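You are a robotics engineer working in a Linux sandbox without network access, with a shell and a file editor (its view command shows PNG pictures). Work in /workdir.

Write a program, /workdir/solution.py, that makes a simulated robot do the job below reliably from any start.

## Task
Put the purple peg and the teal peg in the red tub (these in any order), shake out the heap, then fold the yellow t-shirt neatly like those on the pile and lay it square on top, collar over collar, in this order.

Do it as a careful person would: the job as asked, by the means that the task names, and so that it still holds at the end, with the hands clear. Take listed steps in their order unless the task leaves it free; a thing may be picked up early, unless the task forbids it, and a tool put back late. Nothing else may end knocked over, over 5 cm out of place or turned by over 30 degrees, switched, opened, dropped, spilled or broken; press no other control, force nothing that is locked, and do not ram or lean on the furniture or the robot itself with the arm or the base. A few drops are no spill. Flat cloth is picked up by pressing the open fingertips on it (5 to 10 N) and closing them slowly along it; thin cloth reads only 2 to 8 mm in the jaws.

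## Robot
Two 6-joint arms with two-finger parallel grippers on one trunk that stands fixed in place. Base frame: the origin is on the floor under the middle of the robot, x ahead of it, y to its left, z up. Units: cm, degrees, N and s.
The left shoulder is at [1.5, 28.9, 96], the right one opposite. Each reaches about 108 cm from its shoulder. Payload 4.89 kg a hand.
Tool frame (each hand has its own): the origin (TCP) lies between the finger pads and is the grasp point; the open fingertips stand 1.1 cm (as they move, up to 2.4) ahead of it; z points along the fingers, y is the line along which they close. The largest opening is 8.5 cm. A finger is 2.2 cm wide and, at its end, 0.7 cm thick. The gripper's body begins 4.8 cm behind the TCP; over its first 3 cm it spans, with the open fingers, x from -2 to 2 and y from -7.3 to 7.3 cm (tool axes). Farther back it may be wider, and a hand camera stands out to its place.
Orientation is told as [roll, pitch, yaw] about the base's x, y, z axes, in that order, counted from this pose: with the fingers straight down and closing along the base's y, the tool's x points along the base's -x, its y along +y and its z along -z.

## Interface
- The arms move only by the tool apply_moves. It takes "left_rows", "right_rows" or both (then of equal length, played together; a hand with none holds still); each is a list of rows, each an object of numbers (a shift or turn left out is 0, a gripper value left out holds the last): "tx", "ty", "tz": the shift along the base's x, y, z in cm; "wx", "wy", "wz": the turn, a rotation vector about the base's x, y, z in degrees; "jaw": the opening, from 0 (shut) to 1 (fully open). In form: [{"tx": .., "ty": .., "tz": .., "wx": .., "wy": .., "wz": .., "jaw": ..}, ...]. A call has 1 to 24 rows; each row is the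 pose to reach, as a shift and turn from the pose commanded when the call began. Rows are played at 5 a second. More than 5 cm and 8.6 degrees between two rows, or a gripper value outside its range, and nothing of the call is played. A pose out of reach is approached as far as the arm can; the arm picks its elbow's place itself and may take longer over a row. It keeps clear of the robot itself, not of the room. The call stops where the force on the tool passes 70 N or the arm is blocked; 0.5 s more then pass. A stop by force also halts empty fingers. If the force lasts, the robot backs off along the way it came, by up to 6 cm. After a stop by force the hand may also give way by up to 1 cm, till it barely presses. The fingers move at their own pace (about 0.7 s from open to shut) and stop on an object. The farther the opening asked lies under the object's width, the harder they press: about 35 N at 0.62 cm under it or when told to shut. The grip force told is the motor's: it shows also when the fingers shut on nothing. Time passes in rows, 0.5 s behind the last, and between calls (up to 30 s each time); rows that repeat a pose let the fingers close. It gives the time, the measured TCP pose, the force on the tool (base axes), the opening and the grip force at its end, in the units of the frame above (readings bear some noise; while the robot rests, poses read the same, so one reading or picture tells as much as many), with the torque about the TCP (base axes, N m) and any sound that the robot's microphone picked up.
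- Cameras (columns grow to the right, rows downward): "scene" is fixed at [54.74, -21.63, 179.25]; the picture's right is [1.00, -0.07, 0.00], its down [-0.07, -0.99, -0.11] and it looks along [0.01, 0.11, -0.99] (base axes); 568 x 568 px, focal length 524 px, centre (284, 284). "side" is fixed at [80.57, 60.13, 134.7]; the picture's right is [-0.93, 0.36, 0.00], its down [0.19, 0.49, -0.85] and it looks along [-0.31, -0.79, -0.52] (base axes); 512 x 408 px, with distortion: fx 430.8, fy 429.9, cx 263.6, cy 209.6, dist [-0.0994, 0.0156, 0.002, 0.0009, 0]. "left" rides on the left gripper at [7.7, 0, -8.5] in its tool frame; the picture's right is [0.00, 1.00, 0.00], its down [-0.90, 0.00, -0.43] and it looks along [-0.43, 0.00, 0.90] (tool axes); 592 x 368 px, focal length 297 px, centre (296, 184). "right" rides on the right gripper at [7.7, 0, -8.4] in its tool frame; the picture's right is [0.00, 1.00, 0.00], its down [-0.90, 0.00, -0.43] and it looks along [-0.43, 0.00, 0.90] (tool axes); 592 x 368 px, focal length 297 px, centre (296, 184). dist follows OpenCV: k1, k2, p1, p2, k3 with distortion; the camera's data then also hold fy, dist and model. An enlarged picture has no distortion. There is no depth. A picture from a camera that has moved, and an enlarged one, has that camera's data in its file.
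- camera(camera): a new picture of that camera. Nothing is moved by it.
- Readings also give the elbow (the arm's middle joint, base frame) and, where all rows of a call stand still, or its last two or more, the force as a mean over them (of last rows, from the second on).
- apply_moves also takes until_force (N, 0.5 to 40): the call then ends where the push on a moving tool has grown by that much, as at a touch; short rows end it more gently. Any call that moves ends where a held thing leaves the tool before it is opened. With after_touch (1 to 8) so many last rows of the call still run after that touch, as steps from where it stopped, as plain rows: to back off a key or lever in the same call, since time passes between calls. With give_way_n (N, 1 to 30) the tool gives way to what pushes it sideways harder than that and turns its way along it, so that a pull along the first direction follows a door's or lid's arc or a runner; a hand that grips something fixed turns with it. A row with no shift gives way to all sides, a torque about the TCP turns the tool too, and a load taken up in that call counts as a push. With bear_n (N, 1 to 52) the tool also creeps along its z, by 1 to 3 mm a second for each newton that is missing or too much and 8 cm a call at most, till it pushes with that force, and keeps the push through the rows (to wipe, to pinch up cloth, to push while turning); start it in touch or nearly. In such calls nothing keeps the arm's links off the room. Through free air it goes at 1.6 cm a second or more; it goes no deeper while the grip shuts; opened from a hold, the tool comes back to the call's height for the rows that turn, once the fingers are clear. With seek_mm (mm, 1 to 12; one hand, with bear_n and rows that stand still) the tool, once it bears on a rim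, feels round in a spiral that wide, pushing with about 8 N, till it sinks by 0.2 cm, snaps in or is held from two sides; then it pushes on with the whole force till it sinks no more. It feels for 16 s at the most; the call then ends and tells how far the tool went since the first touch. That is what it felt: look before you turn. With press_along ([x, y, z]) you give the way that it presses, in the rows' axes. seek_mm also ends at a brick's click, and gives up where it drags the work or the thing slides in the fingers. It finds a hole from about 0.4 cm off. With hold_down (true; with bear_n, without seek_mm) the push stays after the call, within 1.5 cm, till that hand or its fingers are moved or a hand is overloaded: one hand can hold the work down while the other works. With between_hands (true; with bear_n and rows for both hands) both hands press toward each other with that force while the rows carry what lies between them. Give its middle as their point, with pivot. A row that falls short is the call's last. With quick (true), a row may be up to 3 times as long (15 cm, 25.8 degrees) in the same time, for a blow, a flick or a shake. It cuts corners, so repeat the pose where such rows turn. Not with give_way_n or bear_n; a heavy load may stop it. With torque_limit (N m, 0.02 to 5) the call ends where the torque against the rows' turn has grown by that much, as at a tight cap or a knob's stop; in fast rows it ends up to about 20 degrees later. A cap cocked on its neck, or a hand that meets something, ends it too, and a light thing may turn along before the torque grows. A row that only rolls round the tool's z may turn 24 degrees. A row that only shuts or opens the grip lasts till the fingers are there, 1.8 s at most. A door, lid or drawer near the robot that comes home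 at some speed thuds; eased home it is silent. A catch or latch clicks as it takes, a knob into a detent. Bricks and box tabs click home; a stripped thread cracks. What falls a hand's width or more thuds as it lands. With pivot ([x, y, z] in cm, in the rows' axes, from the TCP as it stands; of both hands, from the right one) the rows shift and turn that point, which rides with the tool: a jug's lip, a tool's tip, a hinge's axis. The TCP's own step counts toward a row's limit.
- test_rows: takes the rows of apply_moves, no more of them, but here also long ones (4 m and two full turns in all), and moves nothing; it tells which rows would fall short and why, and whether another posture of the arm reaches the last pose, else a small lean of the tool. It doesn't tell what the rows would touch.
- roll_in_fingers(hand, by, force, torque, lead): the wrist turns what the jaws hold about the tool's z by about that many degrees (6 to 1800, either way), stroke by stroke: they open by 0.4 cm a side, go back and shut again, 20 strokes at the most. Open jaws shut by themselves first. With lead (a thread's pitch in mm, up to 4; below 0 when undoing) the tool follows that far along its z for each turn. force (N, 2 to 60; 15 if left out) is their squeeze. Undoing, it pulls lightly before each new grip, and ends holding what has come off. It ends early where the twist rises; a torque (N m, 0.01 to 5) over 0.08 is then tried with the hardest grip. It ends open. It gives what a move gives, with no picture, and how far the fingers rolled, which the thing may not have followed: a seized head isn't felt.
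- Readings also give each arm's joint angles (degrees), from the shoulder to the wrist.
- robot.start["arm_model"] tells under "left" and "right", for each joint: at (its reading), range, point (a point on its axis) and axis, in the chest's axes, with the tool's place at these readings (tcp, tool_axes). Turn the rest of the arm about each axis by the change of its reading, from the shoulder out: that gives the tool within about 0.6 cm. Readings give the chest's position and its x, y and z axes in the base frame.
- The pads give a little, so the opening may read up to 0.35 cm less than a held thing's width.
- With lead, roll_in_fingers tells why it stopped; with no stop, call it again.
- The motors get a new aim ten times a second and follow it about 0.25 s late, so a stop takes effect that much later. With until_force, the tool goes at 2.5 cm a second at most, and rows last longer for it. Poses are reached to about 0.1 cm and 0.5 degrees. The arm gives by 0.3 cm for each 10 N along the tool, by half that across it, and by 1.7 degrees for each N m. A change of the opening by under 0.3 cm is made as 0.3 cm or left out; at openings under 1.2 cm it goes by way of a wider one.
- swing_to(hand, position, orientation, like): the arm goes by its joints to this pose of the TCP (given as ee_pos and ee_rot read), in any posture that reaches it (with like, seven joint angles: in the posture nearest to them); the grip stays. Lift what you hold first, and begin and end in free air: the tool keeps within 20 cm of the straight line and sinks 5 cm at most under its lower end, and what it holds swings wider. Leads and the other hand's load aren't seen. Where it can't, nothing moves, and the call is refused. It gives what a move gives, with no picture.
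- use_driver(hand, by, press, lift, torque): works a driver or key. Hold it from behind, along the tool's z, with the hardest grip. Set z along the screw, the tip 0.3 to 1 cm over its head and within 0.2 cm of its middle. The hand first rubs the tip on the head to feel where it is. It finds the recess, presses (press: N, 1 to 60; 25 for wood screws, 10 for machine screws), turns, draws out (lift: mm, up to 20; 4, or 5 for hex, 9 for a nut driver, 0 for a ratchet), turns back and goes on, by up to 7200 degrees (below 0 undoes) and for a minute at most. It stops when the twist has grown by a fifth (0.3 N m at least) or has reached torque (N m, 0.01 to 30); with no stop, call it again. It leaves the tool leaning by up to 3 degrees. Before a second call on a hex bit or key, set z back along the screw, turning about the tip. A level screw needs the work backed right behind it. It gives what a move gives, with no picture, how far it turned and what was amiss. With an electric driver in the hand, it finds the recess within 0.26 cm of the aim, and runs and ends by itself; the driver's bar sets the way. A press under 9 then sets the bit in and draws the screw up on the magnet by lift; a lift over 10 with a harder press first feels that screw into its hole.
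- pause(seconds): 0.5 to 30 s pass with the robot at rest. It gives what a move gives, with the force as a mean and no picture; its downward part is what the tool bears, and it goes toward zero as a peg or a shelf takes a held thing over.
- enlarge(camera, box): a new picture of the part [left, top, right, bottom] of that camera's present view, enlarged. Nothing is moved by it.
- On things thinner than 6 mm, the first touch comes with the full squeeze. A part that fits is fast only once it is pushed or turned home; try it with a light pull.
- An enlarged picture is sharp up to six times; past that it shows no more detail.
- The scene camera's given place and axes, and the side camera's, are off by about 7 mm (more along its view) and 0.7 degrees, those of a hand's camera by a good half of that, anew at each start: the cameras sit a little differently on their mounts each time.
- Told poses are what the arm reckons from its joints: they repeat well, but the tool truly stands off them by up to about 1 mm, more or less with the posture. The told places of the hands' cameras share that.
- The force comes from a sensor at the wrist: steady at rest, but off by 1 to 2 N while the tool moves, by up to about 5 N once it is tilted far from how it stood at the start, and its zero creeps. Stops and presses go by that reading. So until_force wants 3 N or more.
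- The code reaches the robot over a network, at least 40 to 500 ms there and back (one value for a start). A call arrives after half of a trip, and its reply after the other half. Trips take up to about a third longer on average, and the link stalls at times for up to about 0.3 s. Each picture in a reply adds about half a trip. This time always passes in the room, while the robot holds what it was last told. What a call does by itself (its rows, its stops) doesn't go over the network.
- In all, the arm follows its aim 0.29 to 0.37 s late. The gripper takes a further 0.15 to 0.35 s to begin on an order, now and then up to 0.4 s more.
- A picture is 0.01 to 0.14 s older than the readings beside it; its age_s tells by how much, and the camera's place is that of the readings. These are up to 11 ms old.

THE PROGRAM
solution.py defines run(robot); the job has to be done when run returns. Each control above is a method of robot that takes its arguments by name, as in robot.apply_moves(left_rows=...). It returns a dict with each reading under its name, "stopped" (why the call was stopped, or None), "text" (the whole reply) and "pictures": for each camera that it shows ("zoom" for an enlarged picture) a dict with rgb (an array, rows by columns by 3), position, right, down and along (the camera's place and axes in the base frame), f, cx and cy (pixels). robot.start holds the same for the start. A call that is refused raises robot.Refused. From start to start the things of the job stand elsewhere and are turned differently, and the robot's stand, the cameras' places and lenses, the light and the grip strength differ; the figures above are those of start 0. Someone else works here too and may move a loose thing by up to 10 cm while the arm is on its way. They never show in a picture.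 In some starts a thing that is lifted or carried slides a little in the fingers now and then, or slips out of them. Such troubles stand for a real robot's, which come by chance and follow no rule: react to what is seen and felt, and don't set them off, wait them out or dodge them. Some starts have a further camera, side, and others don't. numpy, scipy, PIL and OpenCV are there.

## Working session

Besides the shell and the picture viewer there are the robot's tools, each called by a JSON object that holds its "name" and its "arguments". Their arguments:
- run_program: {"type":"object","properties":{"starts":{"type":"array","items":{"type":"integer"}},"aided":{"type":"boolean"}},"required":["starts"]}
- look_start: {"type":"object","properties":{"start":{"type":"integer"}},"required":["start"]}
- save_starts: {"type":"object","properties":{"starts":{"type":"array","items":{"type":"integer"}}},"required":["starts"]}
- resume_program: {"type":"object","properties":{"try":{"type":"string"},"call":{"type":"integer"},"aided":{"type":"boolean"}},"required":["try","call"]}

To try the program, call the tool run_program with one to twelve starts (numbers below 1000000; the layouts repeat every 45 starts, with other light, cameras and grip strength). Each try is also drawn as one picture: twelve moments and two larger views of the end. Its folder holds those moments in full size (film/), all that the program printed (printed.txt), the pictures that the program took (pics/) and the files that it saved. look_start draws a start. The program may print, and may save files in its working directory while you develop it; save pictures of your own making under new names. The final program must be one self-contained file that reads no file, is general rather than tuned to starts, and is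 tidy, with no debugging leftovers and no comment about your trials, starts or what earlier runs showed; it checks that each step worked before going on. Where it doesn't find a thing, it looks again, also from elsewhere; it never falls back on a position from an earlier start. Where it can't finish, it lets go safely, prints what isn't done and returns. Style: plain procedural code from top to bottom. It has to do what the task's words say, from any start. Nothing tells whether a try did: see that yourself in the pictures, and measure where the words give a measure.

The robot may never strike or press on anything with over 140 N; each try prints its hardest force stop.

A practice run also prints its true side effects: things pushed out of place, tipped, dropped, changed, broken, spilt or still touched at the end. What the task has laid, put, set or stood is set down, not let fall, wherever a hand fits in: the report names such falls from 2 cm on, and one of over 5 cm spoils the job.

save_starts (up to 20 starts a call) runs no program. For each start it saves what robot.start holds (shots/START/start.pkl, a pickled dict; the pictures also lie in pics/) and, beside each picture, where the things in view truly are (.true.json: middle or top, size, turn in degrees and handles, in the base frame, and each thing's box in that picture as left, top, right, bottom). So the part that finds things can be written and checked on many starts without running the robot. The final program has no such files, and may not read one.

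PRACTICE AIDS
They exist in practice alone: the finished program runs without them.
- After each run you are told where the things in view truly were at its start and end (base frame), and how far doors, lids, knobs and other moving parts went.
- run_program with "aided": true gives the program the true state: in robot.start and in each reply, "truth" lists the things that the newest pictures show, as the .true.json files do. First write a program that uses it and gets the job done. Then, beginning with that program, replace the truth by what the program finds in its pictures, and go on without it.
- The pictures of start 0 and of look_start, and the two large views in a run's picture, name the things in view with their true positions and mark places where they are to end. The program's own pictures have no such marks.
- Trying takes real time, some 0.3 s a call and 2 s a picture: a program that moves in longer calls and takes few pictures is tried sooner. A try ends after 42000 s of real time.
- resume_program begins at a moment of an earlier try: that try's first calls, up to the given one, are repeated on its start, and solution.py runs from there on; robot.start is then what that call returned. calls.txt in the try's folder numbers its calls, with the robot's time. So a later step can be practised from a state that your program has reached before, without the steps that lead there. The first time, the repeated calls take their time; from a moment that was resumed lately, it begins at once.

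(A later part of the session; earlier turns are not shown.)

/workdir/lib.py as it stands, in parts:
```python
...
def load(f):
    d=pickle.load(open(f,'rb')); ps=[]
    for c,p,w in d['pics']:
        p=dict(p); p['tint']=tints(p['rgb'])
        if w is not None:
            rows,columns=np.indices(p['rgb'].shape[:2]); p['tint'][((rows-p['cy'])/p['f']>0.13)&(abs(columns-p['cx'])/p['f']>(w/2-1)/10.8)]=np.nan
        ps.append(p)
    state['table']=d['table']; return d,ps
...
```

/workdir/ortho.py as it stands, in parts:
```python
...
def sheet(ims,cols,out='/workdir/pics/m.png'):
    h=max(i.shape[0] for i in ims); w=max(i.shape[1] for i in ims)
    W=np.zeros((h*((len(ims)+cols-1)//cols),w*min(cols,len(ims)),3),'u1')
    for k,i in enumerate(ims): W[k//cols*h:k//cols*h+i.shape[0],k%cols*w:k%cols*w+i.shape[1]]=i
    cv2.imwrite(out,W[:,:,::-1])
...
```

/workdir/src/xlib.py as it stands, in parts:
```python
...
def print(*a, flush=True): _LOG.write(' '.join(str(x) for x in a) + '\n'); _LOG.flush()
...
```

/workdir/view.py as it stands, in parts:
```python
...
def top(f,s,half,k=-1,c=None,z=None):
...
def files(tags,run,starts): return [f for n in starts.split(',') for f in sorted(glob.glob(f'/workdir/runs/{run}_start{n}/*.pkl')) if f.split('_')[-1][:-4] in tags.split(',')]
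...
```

```bash
cd /workdir; for n in 90 91 92 93 94 96 97 99 100 101 104 107; do echo "== $n"; grep -v '^  \.' runs/012_start$n/log.txt | grep -E '^(variant|pile felt|frame|strip|nearer|bundle|flip|drag|path|laid|MISS|TROUBLE|  TIGHT|pile )' | cut -c1-260; done
```

```text
== 90
variant {CORNER_TWIST:0 DRAG_LIFT:2.5 PAT:True FLIP_DRAG:3}
pile {origin:[ 94.7 -53. ] axis:<54.2> width:17.38 length:21.18 middle:[100.9 -44.4] sides:[8.91 8.833] area:357.4 height:4}
pile {origin:[ 94.6 -52.9] axis:<54.2> width:17.39 length:21.18 middle:[100.8 -44.3] sides:[8.889 8.86] area:356.6 height:4}
pile felt {origin:[ 94.6 -52.9] axis:<54.2> width:17.37 length:21.17 middle:[100.8 -44.3] sides:[8.851 8.836] area:356.2 height:4.017}
frame {origin:[59.5 -9. ] axis:<0.0> width:31.5 length:41 middle:[80. -9.] sides:[18.75 23] area:1369}
TROUBLE a hand fell short of its goal
== 91
variant {CORNER_TWIST:40 DRAG_LIFT:2.5 PAT:True FLIP_DRAG:3}
pile {origin:[ 92.3 -52.1] axis:<45.1> width:16.75 length:20.16 middle:[ 99.4 -44.9] sides:[8.562 8.585] area:335.4 height:4}
pile {origin:[ 92.1 -52.1] axis:<44.6> width:16.8 length:20.26 middle:[ 99.4 -45. ] sides:[8.632 8.561] area:337.2 height:4}
pile felt {origin:[ 92.2 -52.1] axis:<44.9> width:16.72 length:20.16 middle:[ 99.3 -45. ] sides:[8.537 8.444] area:335.2 height:4.068}
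frame {origin:[60.2 -7.7] axis:<1.4> width:30.28 length:40.58 middle:[80.5 -7.2] sides:[22.7 19.57] area:1267}
strip {origin:[59.9 -8.1] axis:<-0.7> width:18.52 length:40.57 middle:[80.2 -8.4] sides:[9.43 10.17] area:735}
nearer 3.173
bundle {origin:[78.4 -8.3] axis:<-1.0> width:19.41 length:20.26 middle:[88.5 -8.5] sides:[9.848 9.957] area:382.2}
flip -53.97 {left:[  73.    13.    98.3 -145.    -3.6    7.3    0. ] right:[61.1  4.7 98.3 35.  -3.6  7.3  0. ]} {left:[  85.2   -4.4   75.6 -145.     6.4    7.3    0. ] right:[ 73.3 -12.7  75.6  35.   -8.6  12.3   0. ]}
pile {origin:[ 92.2 -52.2] axis:<45.3> width:16.77 length:20.17 middle:[ 99.3 -45. ] sides:[8.515 8.509] area:336.2 height:4.068}
bundle {origin:[ 80.8 -10.3] axis:<128.6> width:21.13 length:19.72 middle:[74.6 -2.6] sides:[11.29 11.16] area:402.4}
drag [-8.1 -5.7] [ 97.6 -54.8] 16.39
path miss 0.7967 slant 32.27 6.585 reach 100.1
laid {origin:[ 93.5 -50.8] axis:<36.7> width:20.81 length:19.23 middle:[101.2 -45. ] sides:[11.3 10.95] area:384.2} off [ 1.3 -1.4]
laid {origin:[ 93.2 -51. ] axis:<36.9> width:20.95 length:19.6 middle:[101.1 -45.1] sides:[11.24 11.01] area:393.3} off [ 1.2 -1.3]
== 92
variant {CORNER_TWIST:0 DRAG_LIFT:4.5 PAT:True FLIP_DRAG:6}
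pile {origin:[ 99.7 -50. ] axis:<57.7> width:16.95 length:19.89 middle:[105.  -41.6] sides:[8.607 8.625] area:331.9 height:4}
pile {origin:[ 99.6 -50.1] axis:<57.8> width:16.96 length:20 middle:[105.  -41.6] sides:[8.678 8.659] area:333.8 height:4}
pile felt {origin:[ 99.7 -50.2] axis:<57.6> width:17.17 length:20.45 middle:[105.2 -41.6] sides:[8.783 8.718] area:344.1 height:3.686}
frame {origin:[62.9 -4.2] axis:<-0.8> width:30.11 length:41.09 middle:[83.4 -4.5] sides:[20.17 20.63] area:1280}
strip {origin:[60.8 -3.6] axis:<-2.3> width:18.02 length:42.81 middle:[82.2 -4.5] sides:[9.243 10.03] area:771.9}
nearer 5.667
bundle {origin:[78.6 -5.1] axis:<-2.4> width:19.24 length:20.69 middle:[89.  -5.6] sides:[9.802 9.817] area:392.5}
flip -52.63 {left:[  72.    14.8   98.7 -145.    -3.6    7.3    0. ] right:[60.2  6.6 98.7 35.  -3.6  7.3  0. ]} {left:[  86.2   -5.4   75.6 -145.     6.4    2.3    0. ] right:[ 74.4 -13.7  75.6  35.   -8.6  12.3   0. ]}
pile {origin:[ 99.7 -50.2] axis:<57.6> width:17.18 length:20.45 middle:[105.2 -41.6] sides:[8.816 8.754] area:345.1 height:3.686}
bundle {origin:[ 83.2 -12. ] axis:<128.4> width:20.05 length:22.65 middle:[76.1 -3.1] sides:[10.53 10.41] area:429.8}
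drag [-7.3 -7.4] [107.6 -51.8] 16.56
path miss 0.5672 slant 26.43 17.11 reach 102
laid {origin:[100.1 -48.8] axis:<61.6> width:21.27 length:20.83 middle:[105.  -39.7] sides:[10.95 10.87] area:419.6} off [1.6 1.2]
  TIGHT pat_test<stack_shirt overlap 0 strain [0 0.4266] [ 52.   36.  112.    0.    0.    0.    8.5] [106.7 -50.1  78.3  61.6  25.   10.    2. ]
laid {origin:[ 99.7 -49.3] axis:<61.2> width:21.15 length:21.27 middle:[104.8 -40. ] sides:[10.93 10.96] area:426.8} off [1.2 1.2]
== 93
variant {CORNER_TWIST:40 DRAG_LIFT:4.5 PAT:True FLIP_DRAG:3}
pile {origin:[ 99.4 -55.8] axis:<36.9> width:16.96 length:20 middle:[107.4 -49.8] sides:[8.71 8.635] area:331.1 height:4}
pile felt {origin:[ 99.4 -55.8] axis:<37.0> width:17.01 length:20.19 middle:[107.5 -49.8] sides:[8.748 8.646] area:333.8 height:3.908}
frame {origin:[63.6 -9.6] axis:<3.7> width:31.42 length:42.12 middle:[84.6 -8.2] sides:[18.35 18.56] area:1335}
  TIGHT pinch<pinch_edge overlap 0 strain [0.8008 0] [ 67.  -24.   73.9 -17.1   0.   -0.    4.2] [ 99.3 -24.4  74.2   2.9  12.    0.6   4.2]
strip {origin:[ 63.  -10.4] axis:<4.2> width:18.51 length:42.48 middle:[84.2 -8.9] sides:[9.543 9.384] area:764.1}
nearer 7.76
bundle {origin:[ 78.2 -10. ] axis:<4.9> width:18.57 length:20.6 middle:[88.4 -9.1] sides:[9.592 9.476] area:381.1}
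flip -59.93 {left:[  73.4   10.    98.5 -145.    -3.6    7.3    0. ] right:[62.4  2.3 98.5 35.  -3.6  7.3  0. ]} {left:[  85.8   -7.7   75.5 -145.     6.4   -2.7    0. ] right:[ 74.8 -15.4  75.5  35.   -8.6  12.3   0. ]}
pile {origin:[ 99.4 -55.8] axis:<36.8> width:17 length:20.19 middle:[107.5 -49.8] sides:[8.774 8.636] area:334.9 height:3.908}
bundle {origin:[ 81.8 -14.6] axis:<120.4> width:19.31 length:22 middle:[76.3 -5.1] sides:[10.37 10.24] area:408.9}
drag [-7.8 -6.7] [105.3 -59.8] 16.51
path miss 4.777 slant 39.88 30.63 reach 105.5
  TIGHT release<draw_onto_pile overlap 0 strain [0 0.7614] [ 78.7  -3.4 123.3 -50.   19.3 -23.    8.5] [104.9 -61.8  79.1  -8.4  22.  -35.1   4. ]
laid {origin:[100.1 -55.3] axis:<36.3> width:20.21 length:20 middle:[108.2 -49.4] sides:[10.58 10.74] area:386.3} off [ 0.7 -0.1]
  TIGHT pat_test<stack_shirt overlap 0 strain [0 0.516] [ 52.   36.  111.9   0.    0.    0.    8.5] [105.5 -59.4  78.4  36.3  25.  -10.    2. ]
laid {origin:[ 99.9 -55.4] axis:<36.1> width:20.16 length:20.26 middle:[108.1 -49.5] sides:[10.53 10.72] area:389.1} off [ 0.6 -0.1]
== 94
variant {CORNER_TWIST:0 DRAG_LIFT:2.5 PAT:True FLIP_DRAG:3}
pile {origin:[ 89.5 -61.2] axis:<33.7> width:16.96 length:19.9 middle:[ 97.8 -55.7] sides:[8.649 8.618] area:331.2 height:4}
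pile {origin:[ 89.7 -61.1] axis:<33.7> width:16.96 length:19.83 middle:[ 98.  -55.6] sides:[8.585 8.614] area:331.6 height:4}
pile felt {origin:[ 89.7 -61.1] axis:<33.7> width:16.93 length:19.82 middle:[ 98.  -55.6] sides:[8.59 8.61] area:329.6 height:4.068}
frame {origin:[ 53.  -17.3] axis:<0.5> width:30.7 length:42.75 middle:[ 74.3 -17.1] sides:[22.79 22.74] area:1399}
strip {origin:[ 52.7 -17.6] axis:<0.8> width:18.1 length:42.75 middle:[ 74.1 -17.3] sides:[9.205 9.702] area:759.6}
nearer 4.35
bundle {origin:[ 72.6 -17. ] axis:<-1.1> width:18.95 length:20.19 middle:[ 82.7 -17.2] sides:[9.691 9.711] area:375.7}
flip -53.95 {left:[  67.9    4.8   98.1 -145.    -3.6    7.3    0. ] right:[56.4 -3.2 98.1 35.  -3.6  7.3  0. ]} {left:[  80.   -12.5   75.5 -145.     1.4   -2.7    0. ] right:[ 68.5 -20.6  75.5  35.   -8.6  12.3   0. ]}
pile {origin:[ 89.7 -61.1] axis:<33.8> width:16.93 length:19.84 middle:[ 98.  -55.6] sides:[8.618 8.633] area:329.8 height:4.068}
bundle {origin:[ 75.5 -18.5] axis:<128.0> width:19.65 length:19.41 middle:[ 69.6 -10.8] sides:[10.4 10.29] area:362.7}
TROUBLE a hand fell short of its goal
== 96
variant {CORNER_TWIST:40 DRAG_LIFT:2.5 PAT:True FLIP_DRAG:6}
pile {origin:[ 93.4 -50.7] axis:<44.9> width:17.29 length:20.86 middle:[100.8 -43.3] sides:[8.897 8.791] area:352.1 height:4}
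pile {origin:[ 93.4 -50.6] axis:<44.8> width:17.28 length:20.85 middle:[100.8 -43.3] sides:[8.906 8.798] area:352.2 height:4}
pile felt {origin:[ 93.4 -50.9] axis:<45.1> width:17.31 length:21.04 middle:[100.8 -43.4] sides:[8.801 8.88] area:356.1 height:3.758}
frame {origin:[63.5 -3.6] axis:<2.3> width:31.68 length:41.14 middle:[84.  -2.8] sides:[18.28 21.41] area:1350}
strip {origin:[62.3 -3.3] axis:<2.2> width:18.22 length:41.85 middle:[83.2 -2.5] sides:[9.251 10.24] area:766.8}
nearer 2.583
bundle {origin:[80.9 -2.8] axis:<1.3> width:18.57 length:22.27 middle:[92.  -2.6] sides:[9.41 9.629] area:409.8}
flip -56.27 {left:[  71.7   14.8  100.3 -145.    -3.6    2.3    0. ] right:[ 60.7   7.1 100.3  35.   -3.6   7.3   0. ]} {left:[  86.8   -6.7   75.6 -145.     6.4   -2.7    0. ] right:[ 75.8 -14.4  75.6  35.   -8.6  12.3   0. ]}
pile {origin:[ 93.3 -50.8] axis:<45.0> width:17.33 length:21.04 middle:[100.8 -43.4] sides:[8.952 8.902] area:356.8 height:3.758}
bundle {origin:[ 82.5 -13.3] axis:<121.5> width:19.58 length:24.5 middle:[76.1 -2.9] sides:[10.2 10.2] area:470.3}
drag [-9.2 -7.1] [ 99.3 -54.9] 17.12
path miss 0.7476 slant 35.04 9.024 reach 101.3
laid {origin:[ 92.2 -50.7] axis:<37.5> width:18.43 length:20.89 middle:[100.5 -44.3] sides:[9.401 9.44] area:364.2} off [-0.9 -0.4]
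laid {origin:[ 92.2 -50.6] axis:<37.3> width:18.42 length:20.9 middle:[100.5 -44.3] sides:[9.398 9.445] area:363.8} off [-0.8 -0.4]
== 97
variant {CORNER_TWIST:0 DRAG_LIFT:4.5 PAT:True FLIP_DRAG:3}
pile {origin:[ 87.6 -49.4] axis:<45.3> width:17.28 length:20.89 middle:[ 95. -42.] sides:[8.821 8.86] area:352.9 height:4}
pile felt {origin:[ 87.6 -49.4] axis:<45.2> width:17.23 length:20.69 middle:[ 94.9 -42. ] sides:[8.787 8.726] area:350.2 height:4.1}
frame {origin:[57.2 -9.4] axis:<0.6> width:31.62 length:41.53 middle:[78.  -9.2] sides:[20.12 19.9] area:1376}
MISSED the fingers came down on something
MISSED the fingers came down on something
MISSED the fingers came down on something
TROUBLE a side of the shirt would not fold in
== 99
variant {CORNER_TWIST:40 DRAG_LIFT:4.5 PAT:True FLIP_DRAG:3}
pile {origin:[ 90.9 -49.1] axis:<38.7> width:17.26 length:20.7 middle:[ 99.  -42.6] sides:[8.93 8.791] area:350.1 height:4}
pile felt {origin:[ 90.9 -49.2] axis:<38.7> width:17.36 length:20.93 middle:[ 99.1 -42.6] sides:[8.875 8.851] area:355.7 height:3.759}
frame {origin:[58.  -9.7] axis:<0.2> width:30.81 length:42.01 middle:[79.  -9.6] sides:[21.09 21.41] area:1346}
strip {origin:[ 57.5 -10.2] axis:<0.3> width:18.59 length:42.51 middle:[ 78.8 -10.1] sides:[9.483 9.544] area:782.4}
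nearer 2.906
bundle {origin:[76.5 -9.2] axis:<-2.7> width:19.89 length:22.1 middle:[87.5 -9.7] sides:[10.19 10.11] area:423.1}
flip -52.35 {left:[  72.2   16.7  100.1 -145.    -3.6    2.3    0. ] right:[ 59.9   8.1 100.1  35.   -3.6   7.3   0. ]} {left:[  85.4   -2.2   75.6 -145.     1.4    2.3    0. ] right:[ 73.1 -10.9  75.6  35.   -8.6  12.3   0. ]}
pile {origin:[ 90.9 -49.2] axis:<38.9> width:17.37 length:21.08 middle:[ 99.1 -42.6] sides:[8.88 8.868] area:356.6 height:3.759}
bundle {origin:[80.5 -9. ] axis:<129.7> width:20.95 length:24.52 middle:[72.6  0.4] sides:[11.08 11] area:496.1}
TROUBLE a hand fell short of its goal
== 100
variant {CORNER_TWIST:0 DRAG_LIFT:2.5 PAT:True FLIP_DRAG:6}
pile {origin:[104.2 -40.6] axis:<58.6> width:17.19 length:20.43 middle:[109.5 -31.9] sides:[8.779 8.733] area:342.3 height:4}
pile {origin:[104.  -40.7] axis:<58.6> width:17.14 length:20.64 middle:[109.4 -31.9] sides:[8.775 8.744] area:343.4 height:4}
pile felt {origin:[104.1 -40.7] axis:<58.5> width:17.15 length:20.72 middle:[109.5 -31.9] sides:[8.759 8.726] area:344.3 height:3.957}
frame {origin:[68.  -6.7] axis:<0.1> width:31.09 length:43.24 middle:[89.6 -6.6] sides:[21.09 21.41] area:1383}
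MISSED the fingers caught no cloth
MISSED the fingers caught no cloth
strip {origin:[67.7 -6.9] axis:<2.2> width:19.18 length:43.13 middle:[89.3 -6.1] sides:[9.9 10.17] area:808.7}
nearer 12.02
bundle {origin:[78.8 -5.9] axis:<-1.5> width:19.62 length:21.33 middle:[89.5 -6.2] sides:[10.06 10.05] area:409.7}
flip -53.52 {left:[  79.8   26.4   99.3 -145.    -3.6    2.3    0. ] right:[67.7 18.  99.3 35.  -3.6  7.3  0. ]} {left:[  94.3    5.7   75.6 -145.    11.4    2.3    0. ] right:[82.2 -2.8 75.6 35.  -8.6 12.3  0. ]}
pile {origin:[107.3 -40.2] axis:<62.3> width:17.14 length:20.73 middle:[112.1 -31.1] sides:[8.785 8.728] area:344 height:3.957}
bundle {origin:[91.1 -1.3] axis:<128.1> width:20.27 length:23.22 middle:[83.9  7.9] sides:[10.53 10.35] area:443.1}
drag [-8.6 -8. ] [115.2 -42.4] 17.2
path miss 2.321 slant 33.38 13.16 reach 105.5
laid {origin:[103.7 -38.6] axis:<67.3> width:19.97 length:19.86 middle:[107.5 -29.5] sides:[10.66 10.57] area:373.6} off [-0.7  4.8]
laid {origin:[103.3 -38.7] axis:<65.8> width:20.06 length:20.13 middle:[107.4 -29.6] sides:[10.61 10.65] area:378} off [-0.9  4.9]
== 101
variant {CORNER_TWIST:40 DRAG_LIFT:2.5 PAT:True FLIP_DRAG:3}
pile {origin:[101.  -38.9] axis:<35.9> width:17.61 length:21.1 middle:[109.6 -32.7] sides:[9.021 8.943] area:363.9 height:4}
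pile {origin:[101.  -38.8] axis:<35.9> width:17.53 length:21.13 middle:[109.6 -32.6] sides:[9.026 8.906] area:361.9 height:4}
pile felt {origin:[101.1 -38.8] axis:<35.8> width:17.58 length:21.23 middle:[109.7 -32.5] sides:[9.065 8.926] area:363.8 height:3.909}
frame {origin:[63.4  1.8] axis:<-1.1> width:30.46 length:41.96 middle:[84.4  1.4] sides:[24.07 22.18] area:1394}
strip {origin:[63.3  2.9] axis:<-3.1> width:18.07 length:41.93 middle:[84.3  1.8] sides:[9.154 9.348] area:758.1}
nearer 2.963
bundle {origin:[82.2  1.8] axis:<-3.1> width:18.2 length:21.3 middle:[92.8  1.2] sides:[9.368 9.382] area:382.8}
flip -51.9 {left:[  77.9   23.5   99.3 -145.    -3.6    2.3    0. ] right:[67.  15.9 99.3 35.  -3.6  7.3  0. ]} {left:[  90.7    5.3   75.6 -145.     6.4    7.3    0. ] right:[79.8 -2.4 75.6 35.  -8.6 12.3  0. ]}
pile {origin:[101.  -38.8] axis:<35.8> width:17.56 length:21.19 middle:[109.6 -32.6] sides:[9.099 8.95] area:363.6 height:3.909}
bundle {origin:[87.4 -0.7] axis:<130.2> width:18.55 length:21.88 middle:[80.3  7.7] sides:[9.756 9.762] area:391.8}
drag [-8.3 -6.5] [106.7 -42.7] 16.6
path miss 13.78 slant 55.93 54.97 reach 105.5
laid {origin:[100.1 -38.5] axis:<43.6> width:19.09 length:19.4 middle:[107.1 -31.8] sides:[9.755 9.676] area:339.6} off [-1.6  2.1]
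laid {origin:[ 99.5 -38.2] axis:<39.0> width:18.79 length:19.28 middle:[107.  -32.1] sides:[10.05 9.698] area:344.4} off [-1.8  2. ]
== 104
variant {CORNER_TWIST:0 DRAG_LIFT:4.5 PAT:True FLIP_DRAG:3}
pile {origin:[ 92.7 -48.4] axis:<23.8> width:17.5 length:21.38 middle:[102.5 -44.1] sides:[9.093 8.967] area:364.8 height:4}
pile {origin:[ 92.8 -48.4] axis:<24.0> width:17.53 length:21.32 middle:[102.5 -44.1] sides:[9.071 8.977] area:366.4 height:4}
pile felt {origin:[ 92.8 -48.4] axis:<24.0> width:17.52 length:21.32 middle:[102.5 -44.1] sides:[9.067 8.98] area:366.3 height:3.995}
frame {origin:[57.5 -4.9] axis:<-3.4> width:31.55 length:42.54 middle:[78.8 -6.2] sides:[21.33 19.34] area:1390}
strip {origin:[57.  -3.6] axis:<-3.7> width:17.9 length:42.76 middle:[78.3 -5. ] sides:[9.119 9.127] area:757.9}
nearer 0.8302
bundle {origin:[79.  -4.9] axis:<-2.6> width:18.43 length:21.6 middle:[89.8 -5.4] sides:[9.388 9.32] area:382.5}
flip -52.4 {left:[  72.9   15.9   99.6 -145.    -3.6    2.3    0. ] right:[61.8  8.1 99.6 35.  -3.6  7.3  0. ]} {left:[  85.8   -2.6   75.6 -145.     6.4    7.3    0. ] right:[ 74.7 -10.4  75.6  35.   -8.6  12.3   0. ]}
pile {origin:[ 92.8 -48.4] axis:<24.0> width:17.52 length:21.32 middle:[102.6 -44.1] sides:[9.089 8.975] area:366.4 height:3.995}
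bundle {origin:[81.9 -9.7] axis:<118.4> width:20.42 length:21.81 middle:[76.7 -0.2] sides:[11.52 11.34] area:418.4}
drag [-6.6 -7.6] [ 99.6 -53.7] 16.43
path miss 0.9548 slant 33.84 32.19 reach 105.2
laid {origin:[ 94.7 -47.2] axis:<25.4> width:20.28 length:20.27 middle:[103.9 -42.8] sides:[10.69 11.37] area:392.6} off [1.8 0.6]
laid {origin:[ 94.2 -47.3] axis:<24.8> width:20.21 length:20.83 middle:[103.7 -42.9] sides:[10.65 11.28] area:399.8} off [1.5 0.6]
== 107
variant {CORNER_TWIST:40 DRAG_LIFT:4.5 PAT:True FLIP_DRAG:6}
pile {origin:[ 91.7 -55.2] axis:<57.7> width:17.26 length:20.87 middle:[ 97.3 -46.4] sides:[8.872 8.79] area:351.2 height:4}
pile {origin:[ 91.7 -55. ] axis:<57.8> width:17.29 length:21.04 middle:[ 97.3 -46.1] sides:[8.869 8.792] area:353 height:4}
pile felt {origin:[ 91.7 -55.1] axis:<57.6> width:17.42 length:21.13 middle:[ 97.4 -46.2] sides:[8.909 8.854] area:357.7 height:3.75}
frame {origin:[53.8 -6.3] axis:<-1.9> width:30.76 length:42.28 middle:[75.  -6.9] sides:[23.55 22.21] area:1380}
strip {origin:[52.7 -7.2] axis:<-0.9> width:18.72 length:42.92 middle:[74.2 -7.6] sides:[9.541 9.88] area:798.4}
nearer -1.931
bundle {origin:[74.3 -7.5] axis:<-1.9> width:19.31 length:21.1 middle:[84.8 -7.8] sides:[9.883 9.948] area:395.9}
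flip -53.08 {left:[  67.8   11.2   99.1 -145.    -3.6    7.3    0. ] right:[56.   2.9 99.1 35.  -3.6  7.3  0. ]} {left:[  82.2   -9.4   75.6 -145.     1.4   -2.7    0. ] right:[ 70.4 -17.7  75.6  35.   -8.6  12.3   0. ]}
pile {origin:[ 91.7 -55.2] axis:<57.5> width:17.45 length:21.17 middle:[ 97.4 -46.2] sides:[8.91 8.865] area:359.1 height:3.75}
bundle {origin:[ 77.8 -14.7] axis:<127.9> width:20.09 length:21.07 middle:[71.3 -6.4] sides:[10.35 10.31] area:410.1}
drag [-7.6 -5.3] [ 97.9 -55.5] 16.18
path miss 0.6596 slant 28.48 14.37 reach 95.16
laid {origin:[ 92.1 -53.5] axis:<51.3> width:20.99 length:20.19 middle:[ 98.5 -45.6] sides:[10.77 10.7] area:416.4} off [ 1.1 -0.5]
laid {origin:[ 91.9 -53.5] axis:<50.6> width:20.95 length:20.41 middle:[ 98.4 -45.6] sides:[10.78 10.68] area:419.2} off [ 1.  -0.4]
```

```bash
cd /workdir; python3 view.py 6 6 22 bundle 012 91,92,93,94,96,99,100,101,104,107
```

```text
(no output)
```

View /workdir/pics/m.png

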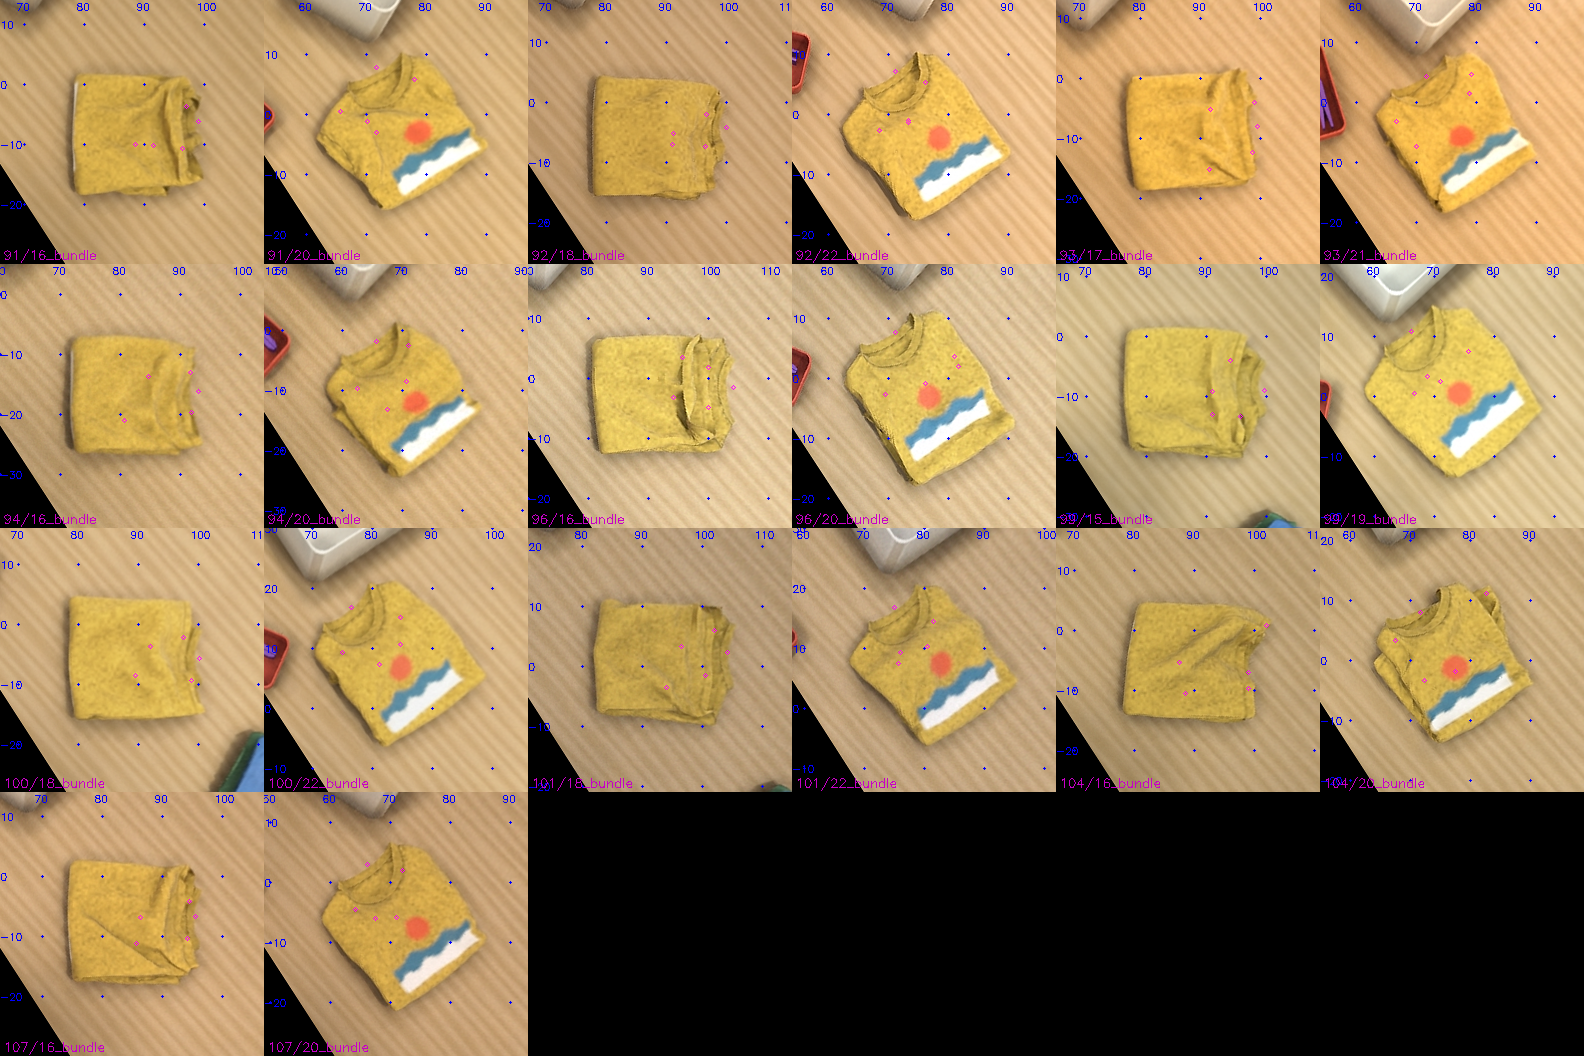

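```bash
cd /workdir; python3 view.py 4 9 20 laid 012 91,92,93,96,100,101,104,107 0; grep -h 'TRUTH laid' runs/012_start*/log.txt | cut -c1-600 | head -4
```

```text
TRUTH laid {centre:[107.1 -30.8 78.4] top_z:81.1 own_corners:[[104.7 -20.6 74.8] [114.8 -26.8 79] [105.7 -27.8 79.8] [109.7 -28.3 78.7]] lies_open:0.31 neck:[112.9 -19.5 78.3]}
TRUTH laid {centre:[107 -30.8 78.3] top_z:81 own_corners:[[104.6 -20.6 74.6] [114.7 -26.8 79] [105.5 -27.7 79.7] [109.7 -28.2 78.7]] lies_open:0.31 neck:[112.8 -19.6 78.3]}
TRUTH laid {centre:[106.8 -31.1 78.3] top_z:80.7 own_corners:[[109.2 -23.5 75.9] [114.4 -27.6 78.5] [106.2 -26.4 78.8] [110.6 -28.8 78.5]] lies_open:0.29 neck:[117.5 -24.5 76.2]}
TRUTH laid {centre:[106.7 -31 78.2] top_z:80.6 own_corners:[[109.2 -23.5 75.9] [114.3 -27.6 78.4] [106.2 -26.3 78.6] [110.5 -28.8 78.5]] lies_open:0.29 neck:[117.4 -24.4 76.2]}
```

View /workdir/pics/m.png

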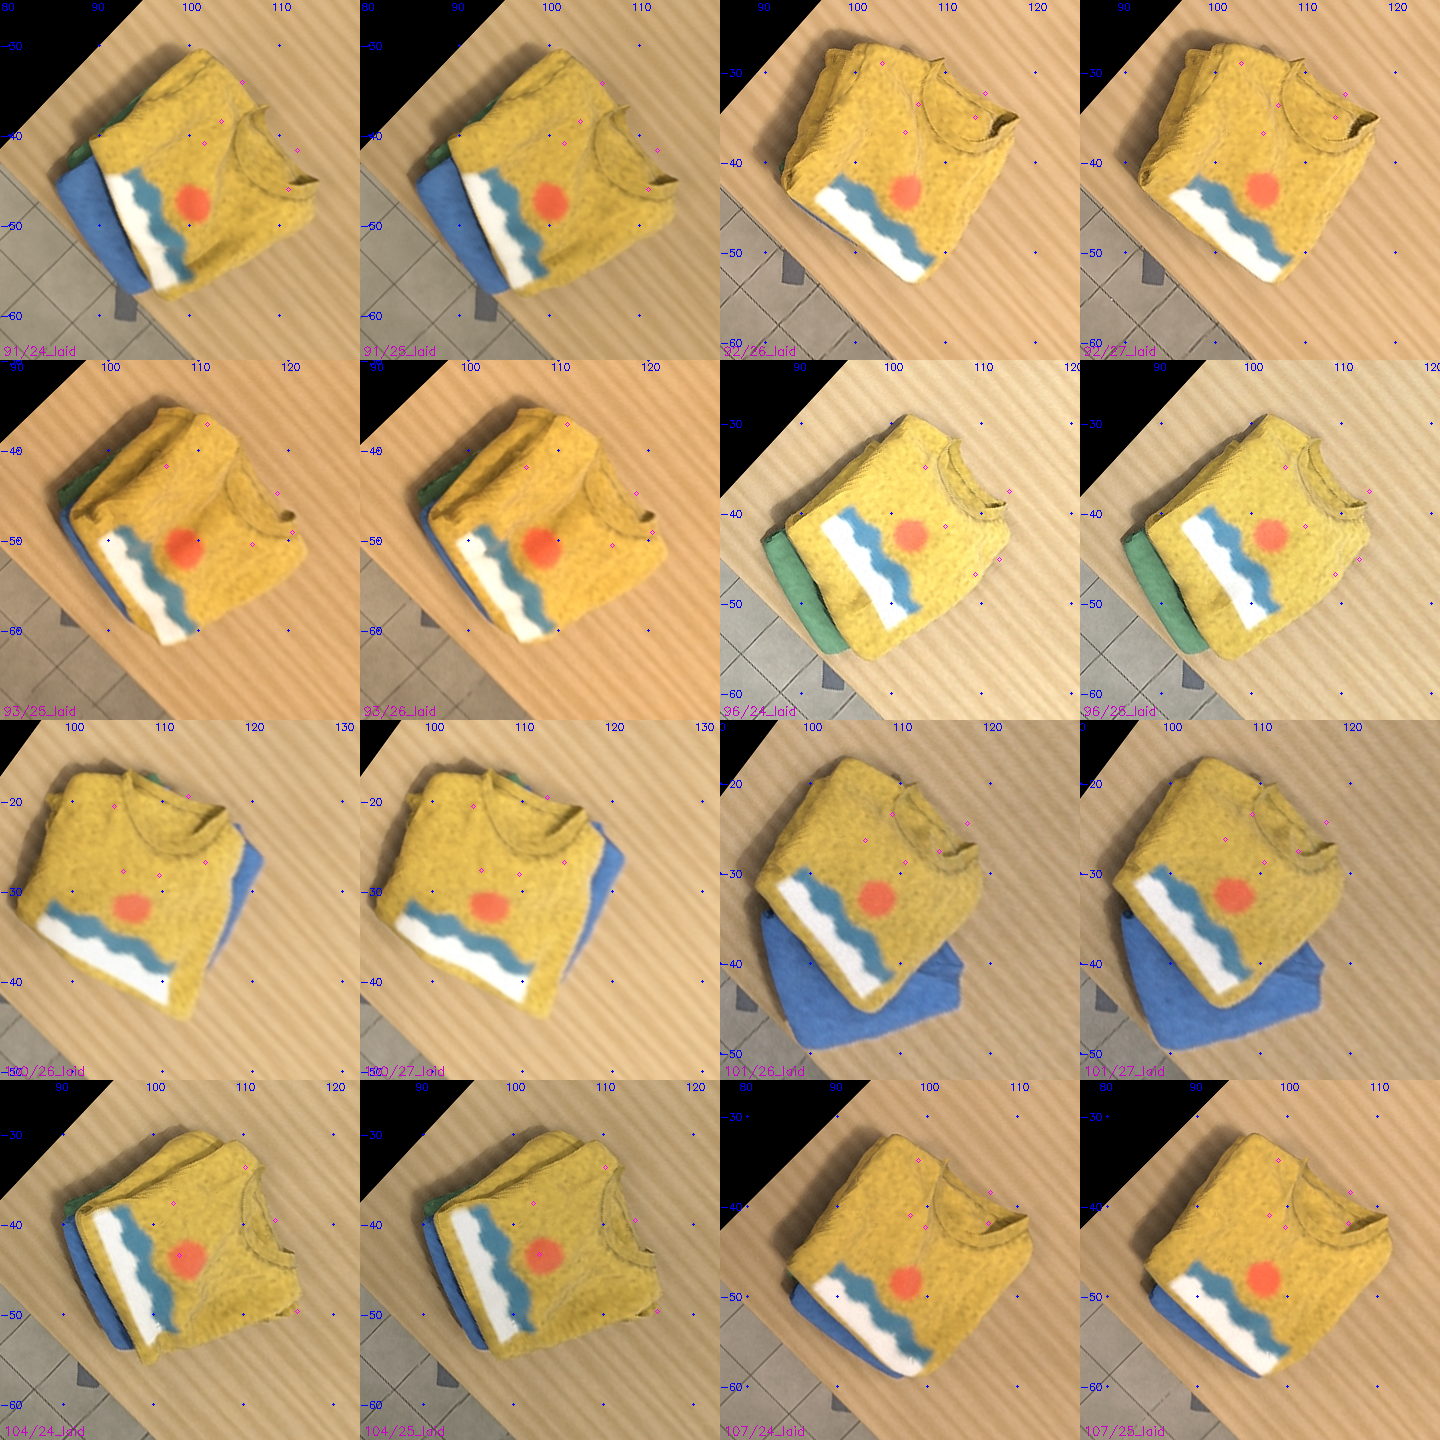

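```bash
cd /workdir; cat > /tmp/pl.py <<'E'
import pickle,glob,sys,numpy as np
run=sys.argv[1]
for n in sys.argv[2].split(','):
    out=[]
    for f in sorted(glob.glob(f'/workdir/runs/{run}_start{n}/*.pkl')):
        tag=f.split('_')[-1][:-4]
        if tag not in('pile','dragH','laid'): continue
        d=pickle.load(open(f,'rb')); t=d['truth']
        b=t.get('folded blue t-shirt'); g=t.get('folded green t-shirt')
        s=lambda b: None if b is None else (b.get('centre') or b.get('middle'))[:2]+[b.get('yaw',b.get('turn'))]
        out.append('%s b%s g%s'%(tag,s(b),s(g)))
    print(n); print('   '+'\n   '.join(out[-6:-1]))
print(b)
E
python3 /tmp/pl.py 012 91,92,93,96,100,101,104,107; grep -A14 '^drag' runs/012_start96/log.txt | cut -c1-330
```

```text
91
   pile b[100.0, -44.5, -46.0] g[100.6, -43.6, -48.0]
   dragH b[100.0, -44.5, -46.0] g[100.6, -43.6, -48.0]
   dragH b[98.6, -47.2, -54.0] g[100.5, -44.2, -50.0]
   dragH b[98.4, -47.6, -56.0] g[100.5, -44.6, -51.0]
   laid b[98.4, -47.6, -56.0] g[100.5, -44.6, -51.0]
92
   pile b[106.0, -40.9, -33.0] g[105.9, -39.3, -36.0]
   dragH b[106.0, -40.9, -33.0] g[105.9, -39.3, -36.0]
   dragH b[106.0, -40.9, -33.0] g[105.9, -39.3, -36.0]
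   dragH b[106.0, -40.9, -33.0] g[105.9, -39.3, -36.0]
   laid b[106.0, -40.9, -33.0] g[105.9, -39.3, -36.0]
93
   pile b[108.4, -49.7, -54.0] g[109.3, -49.3, -56.0]
   dragH b[108.4, -49.7, -54.0] g[109.3, -49.3, -56.0]
   dragH b[108.4, -49.7, -54.0] g[109.3, -49.3, -56.0]
   dragH b[108.3, -50.3, -55.0] g[109.3, -49.3, -57.0]
   laid b[108.3, -50.3, -55.0] g[109.3, -49.3, -57.0]
96
   pile b[101.4, -43.1, -46.0] g[102.0, -42.3, -49.0]
   dragH b[99.0, -49.5, -60.0] g[101.9, -43.2, -51.0]
   dragH b[91.3, -56.5, -82.0] g[101.3, -45.5, -56.0]
   dragH b[87.9, -58.2, -91.0] g[99.7, -47.6, -61.0]
   laid b[87.9, -58.2, -91.0] g[99.7, -47.6, -61.0]
100
   pile b[112.6, -30.6, -29.0] g[112.1, -29.3, -33.0]
   dragH b[112.6, -30.6, -29.0] g[112.1, -29.3, -33.0]
   dragH b[112.7, -31.3, -28.0] g[112.1, -29.3, -33.0]
   dragH b[112.7, -31.3, -28.0] g[112.1, -29.3, -33.0]
   laid b[112.7, -31.3, -28.0] g[112.1, -29.3, -33.0]
101
   pile b[109.9, -31.9, -54.0] g[110.8, -31.4, -57.0]
   dragH b[109.9, -32.0, -55.0] g[110.8, -31.4, -57.0]
   dragH b[110.3, -36.7, -60.0] g[110.9, -33.7, -60.0]
   dragH b[108.1, -40.7, -73.0] g[110.9, -33.7, -60.0]
   laid b[108.1, -40.7, -73.0] g[110.9, -33.7, -60.0]
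104
   pile b[102.8, -44.1, -67.0] g[103.1, -43.2, -69.0]
   dragH b[102.8, -44.1, -67.0] g[103.1, -43.2, -69.0]
   dragH b[102.8, -44.1, -67.0] g[103.1, -43.2, -69.0]
   dragH b[102.8, -44.1, -67.0] g[103.1, -43.2, -69.0]
   laid b[102.8, -44.1, -67.0] g[103.1, -43.2, -69.0]
107
   pile b[97.6, -45.6, -33.0] g[97.5, -44.0, -36.0]
   dragH b[97.6, -45.6, -33.0] g[97.5, -44.0, -36.0]
   dragH b[97.6, -47.8, -36.0] g[97.5, -44.7, -37.0]
   dragH b[97.6, -47.8, -36.0] g[97.5, -44.8, -37.0]
   laid b[97.6, -47.8, -36.0] g[97.5, -44.8, -37.0]
{'name': 'folded blue t-shirt', 'centre': [97.6, -47.8, 77.1], 'size': [18.9, 22.9, 2.1], 'yaw': -36.0, 'tilt': 0, 'foot_top_z': [76.1, 78.2]}
drag [-9.2 -7.1] [ 99.3 -54.9] 17.12
path miss 0.7476 slant 35.04 9.024 reach 101.3
goals {right:[106.8 -37.9  80.2  28.6  23.3  13.4   0. ]} {right:[102.7 -49.   80.2   6.1  14.    5.    0. ]} {right:[ 99.3 -54.9  78.7  -4.2  11.7  14.9   0. ]}
  . draw_onto_pile<persist n19  clk 266.6 real 5688 | [ 75.4  -1.2 122.8 -49.9  17.7 -20.7] F[-0.3  0.6  1.4] w8.52 | [106.8 -37.9  80.3  28.6  23.2  13.3] F[0.1 2.5 1.1] w0.56  
TRUTH dragH {centre:[104.7 -28.6 76.2] top_z:83.1 own_corners:[[101.6 -20.3 74.2] [112.3 -28.1 74.8] [112.9 -27.3 74.1] [106.8 -25.1 75.1]] lies_open:0.32 neck:[111.4 -16.8 74.2]}
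  . draw_onto_pile<persist n7  clk 269.2 real 5799 | [ 75.4  -1.3 122.8 -49.9  17.7 -20.7] F[-0.1  1.4  1.1] w8.52 | [102.7 -49.   80.2   6.1  13.6   4.8] F[0.5 1.2 0.5] w0.56  
TRUTH dragH {centre:[104.2 -39.1 77.1] top_z:83.2 own_corners:[[104.6 -30.4 74.5] [111.6 -41 76.7] [112 -40.6 74.2] [107.8 -36.1 77.2]] lies_open:0.32 neck:[114.5 -31 74.2]}
  . draw_onto_pile<persist n6  clk 271.5 real 5937 | [ 75.4  -1.2 122.8 -49.9  17.7 -20.7] F[-0.3  1.1  1. ] w8.52 | [ 99.4 -54.7  79.3  -4.2  11.6  15.7] F[1.7 5.  8.8] w0.60  
TRUTH dragH {centre:[102.2 -44.4 77.4] top_z:82 own_corners:[[103.8 -35 76.1] [109.4 -46.9 76.9] [111.9 -45.2 75.3] [106.1 -41.5 77.4]] lies_open:0.32 neck:[113.2 -37.6 74.2]}
  . release<draw_onto_pile n1  clk 274.8 real 6073 | [ 75.4  -1.2 122.8 -49.9  17.7 -20.7] F[-0.4  1.   1. ] w8.52 | [ 99.4 -54.6  79.5  -4.1  11.7  16. ] F[0.  0.5 0.5] w3.96  
  . release<draw_onto_pile n3  clk 276.2 real 6127 | [ 75.4  -1.2 122.8 -49.9  17.7 -20.7] F[0.  1.3 1.8] w8.52 | [ 99.  -57.5  83.7  -4.2  11.3  15.1] F[0.1 0.2 0.4] w3.96  [heard: thud, thud]
  . travel<pile_pictures n12  clk 280.4 real 6154 | [ 52.1  35.9 112.    0.3   0.2   0.2] F[-1.   0.4  0.5] w8.52 | [ 92.4 -35.7 104.9 -42.9   8.6  -8. ] F[ 0.6  0.  -0.2] w8.48  
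  . travel<pile_pictures n11  clk 284.6 real 6169 | [ 52.   36.  112.    0.3   0.2   0.2] F[-0.6  0.4  0.3] w8.52 | [ 92.1 -50.9 104.9  41.3   8.6   7.7] F[0.3 0.7 0.3] w8.48  
laid {origin:[ 92.2 -50.7] axis:<37.5> width:18.43 length:20.89 middle:[100.5 -44.3] sides:[9.401 9.44] area:364.2} off [-0.9 -0.4]
TRUTH laid {centre:[102.2 -44.3 77] top_z:79.4 own_corners:[[103.8 -34.9 76] [109.4 -46.8 76.9] [112 -45.2 75.3] [106.1 -41.5 77.4]] lies_open:0.33 neck:[113.2 -37.6 74.2]}
```

```bash
cd /workdir; python3 view.py 3 0.8 raw dragH 012 91,92,96,101,104,107 0
```

```text
(no output)
```

View /workdir/pics/m.png

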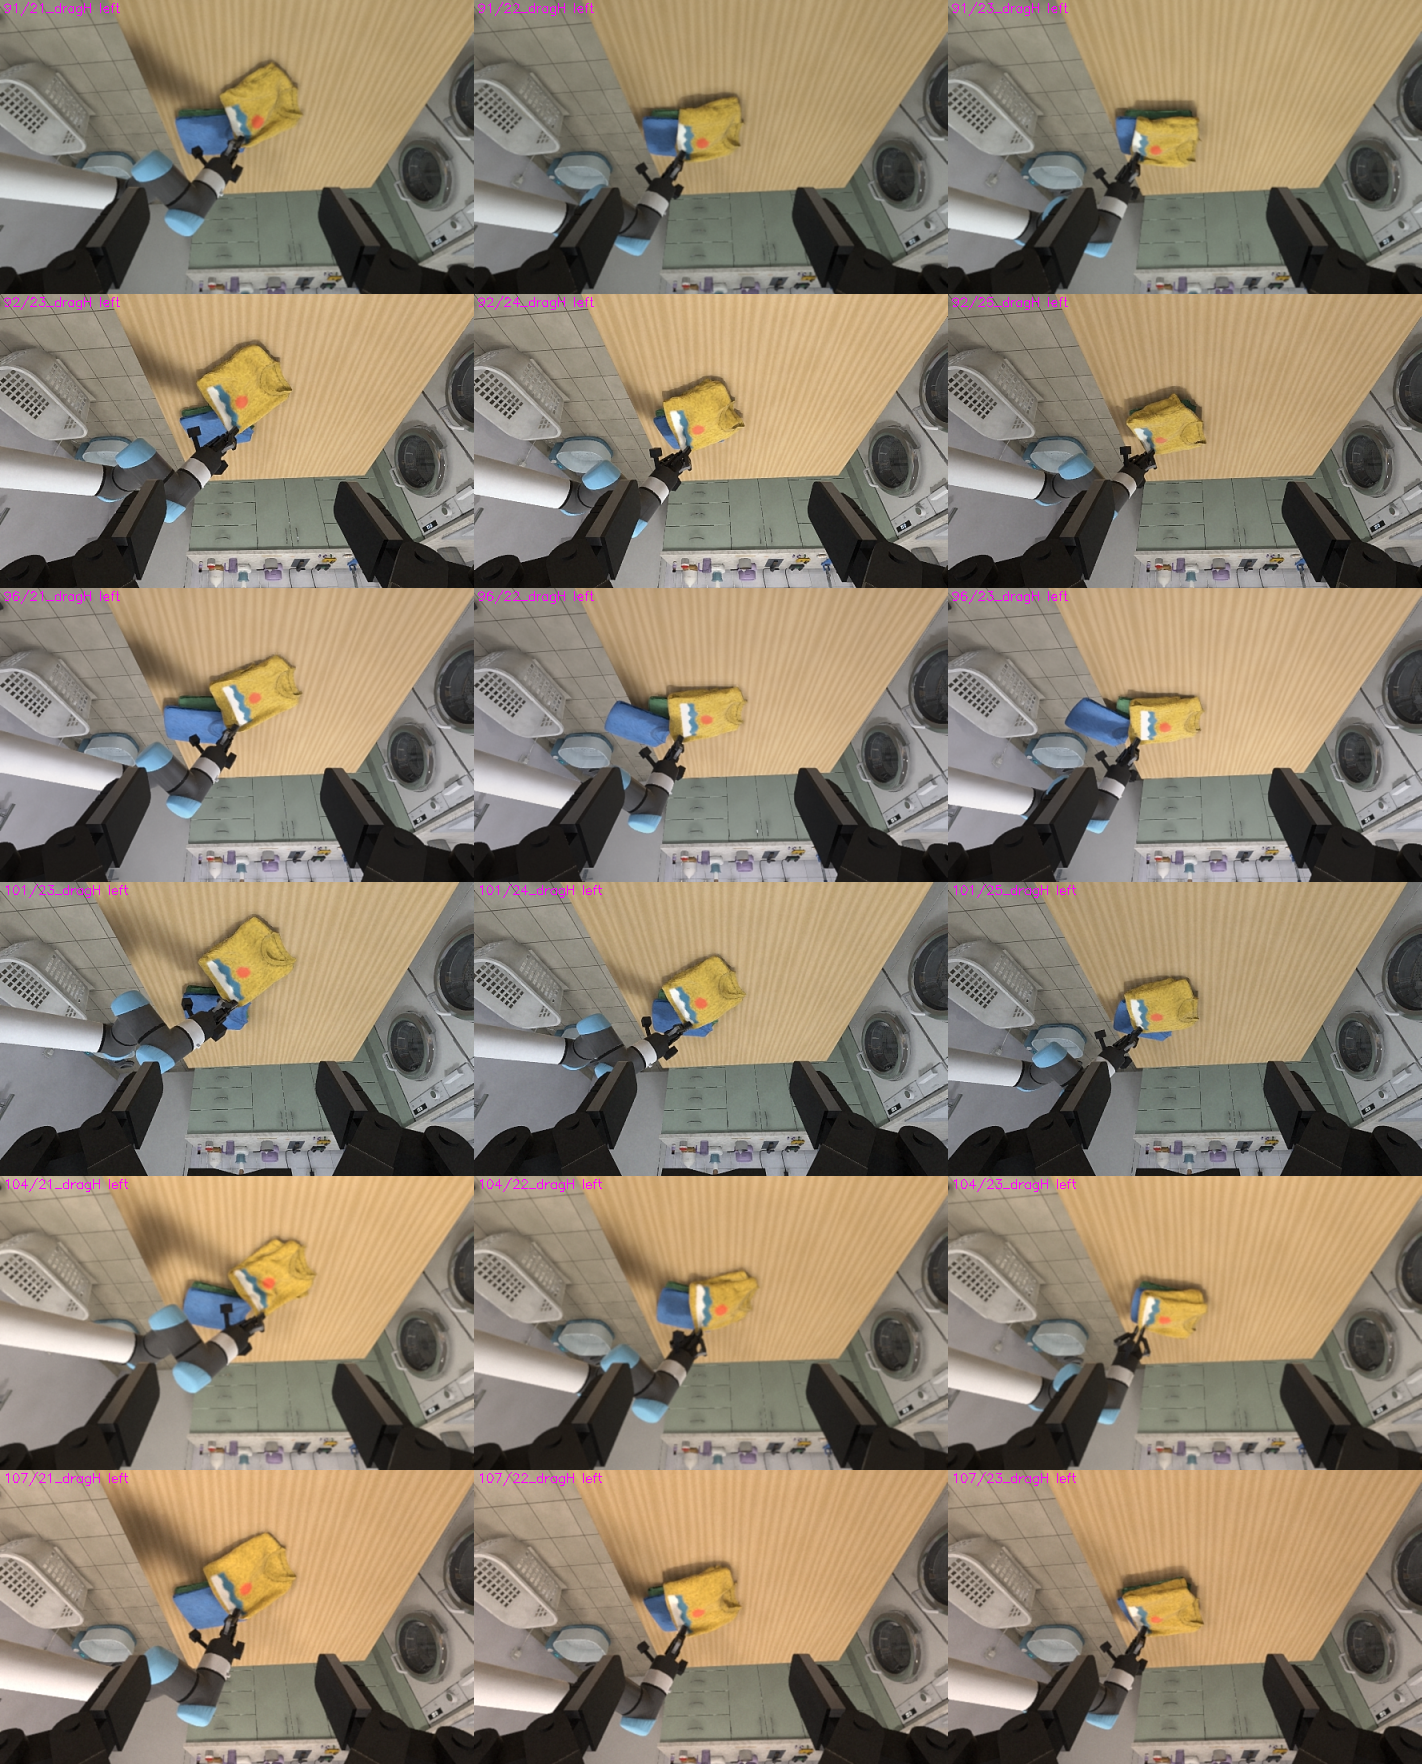

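```bash
cd /workdir; cat > /tmp/dv.py <<'E'
import sys; sys.path.insert(0,'/workdir')
from view import *
run=sys.argv[1]; ims=[]
for n in sys.argv[2].split(','):
    fs=files('bundle',run,n)[-1:]+files('dragH',run,n)+files('laid',run,n)[:1]
    for f in fs:
        tag=f.split('_')[-1][:-4]
        ims.append(top(f,8,19,0 if tag!='bundle' else -1,z=77.5 if tag=='dragH' else 76))
sheet(ims,5)
E
python3 /tmp/dv.py 012 92,93,104,107,100
```

```text
(no output)
```

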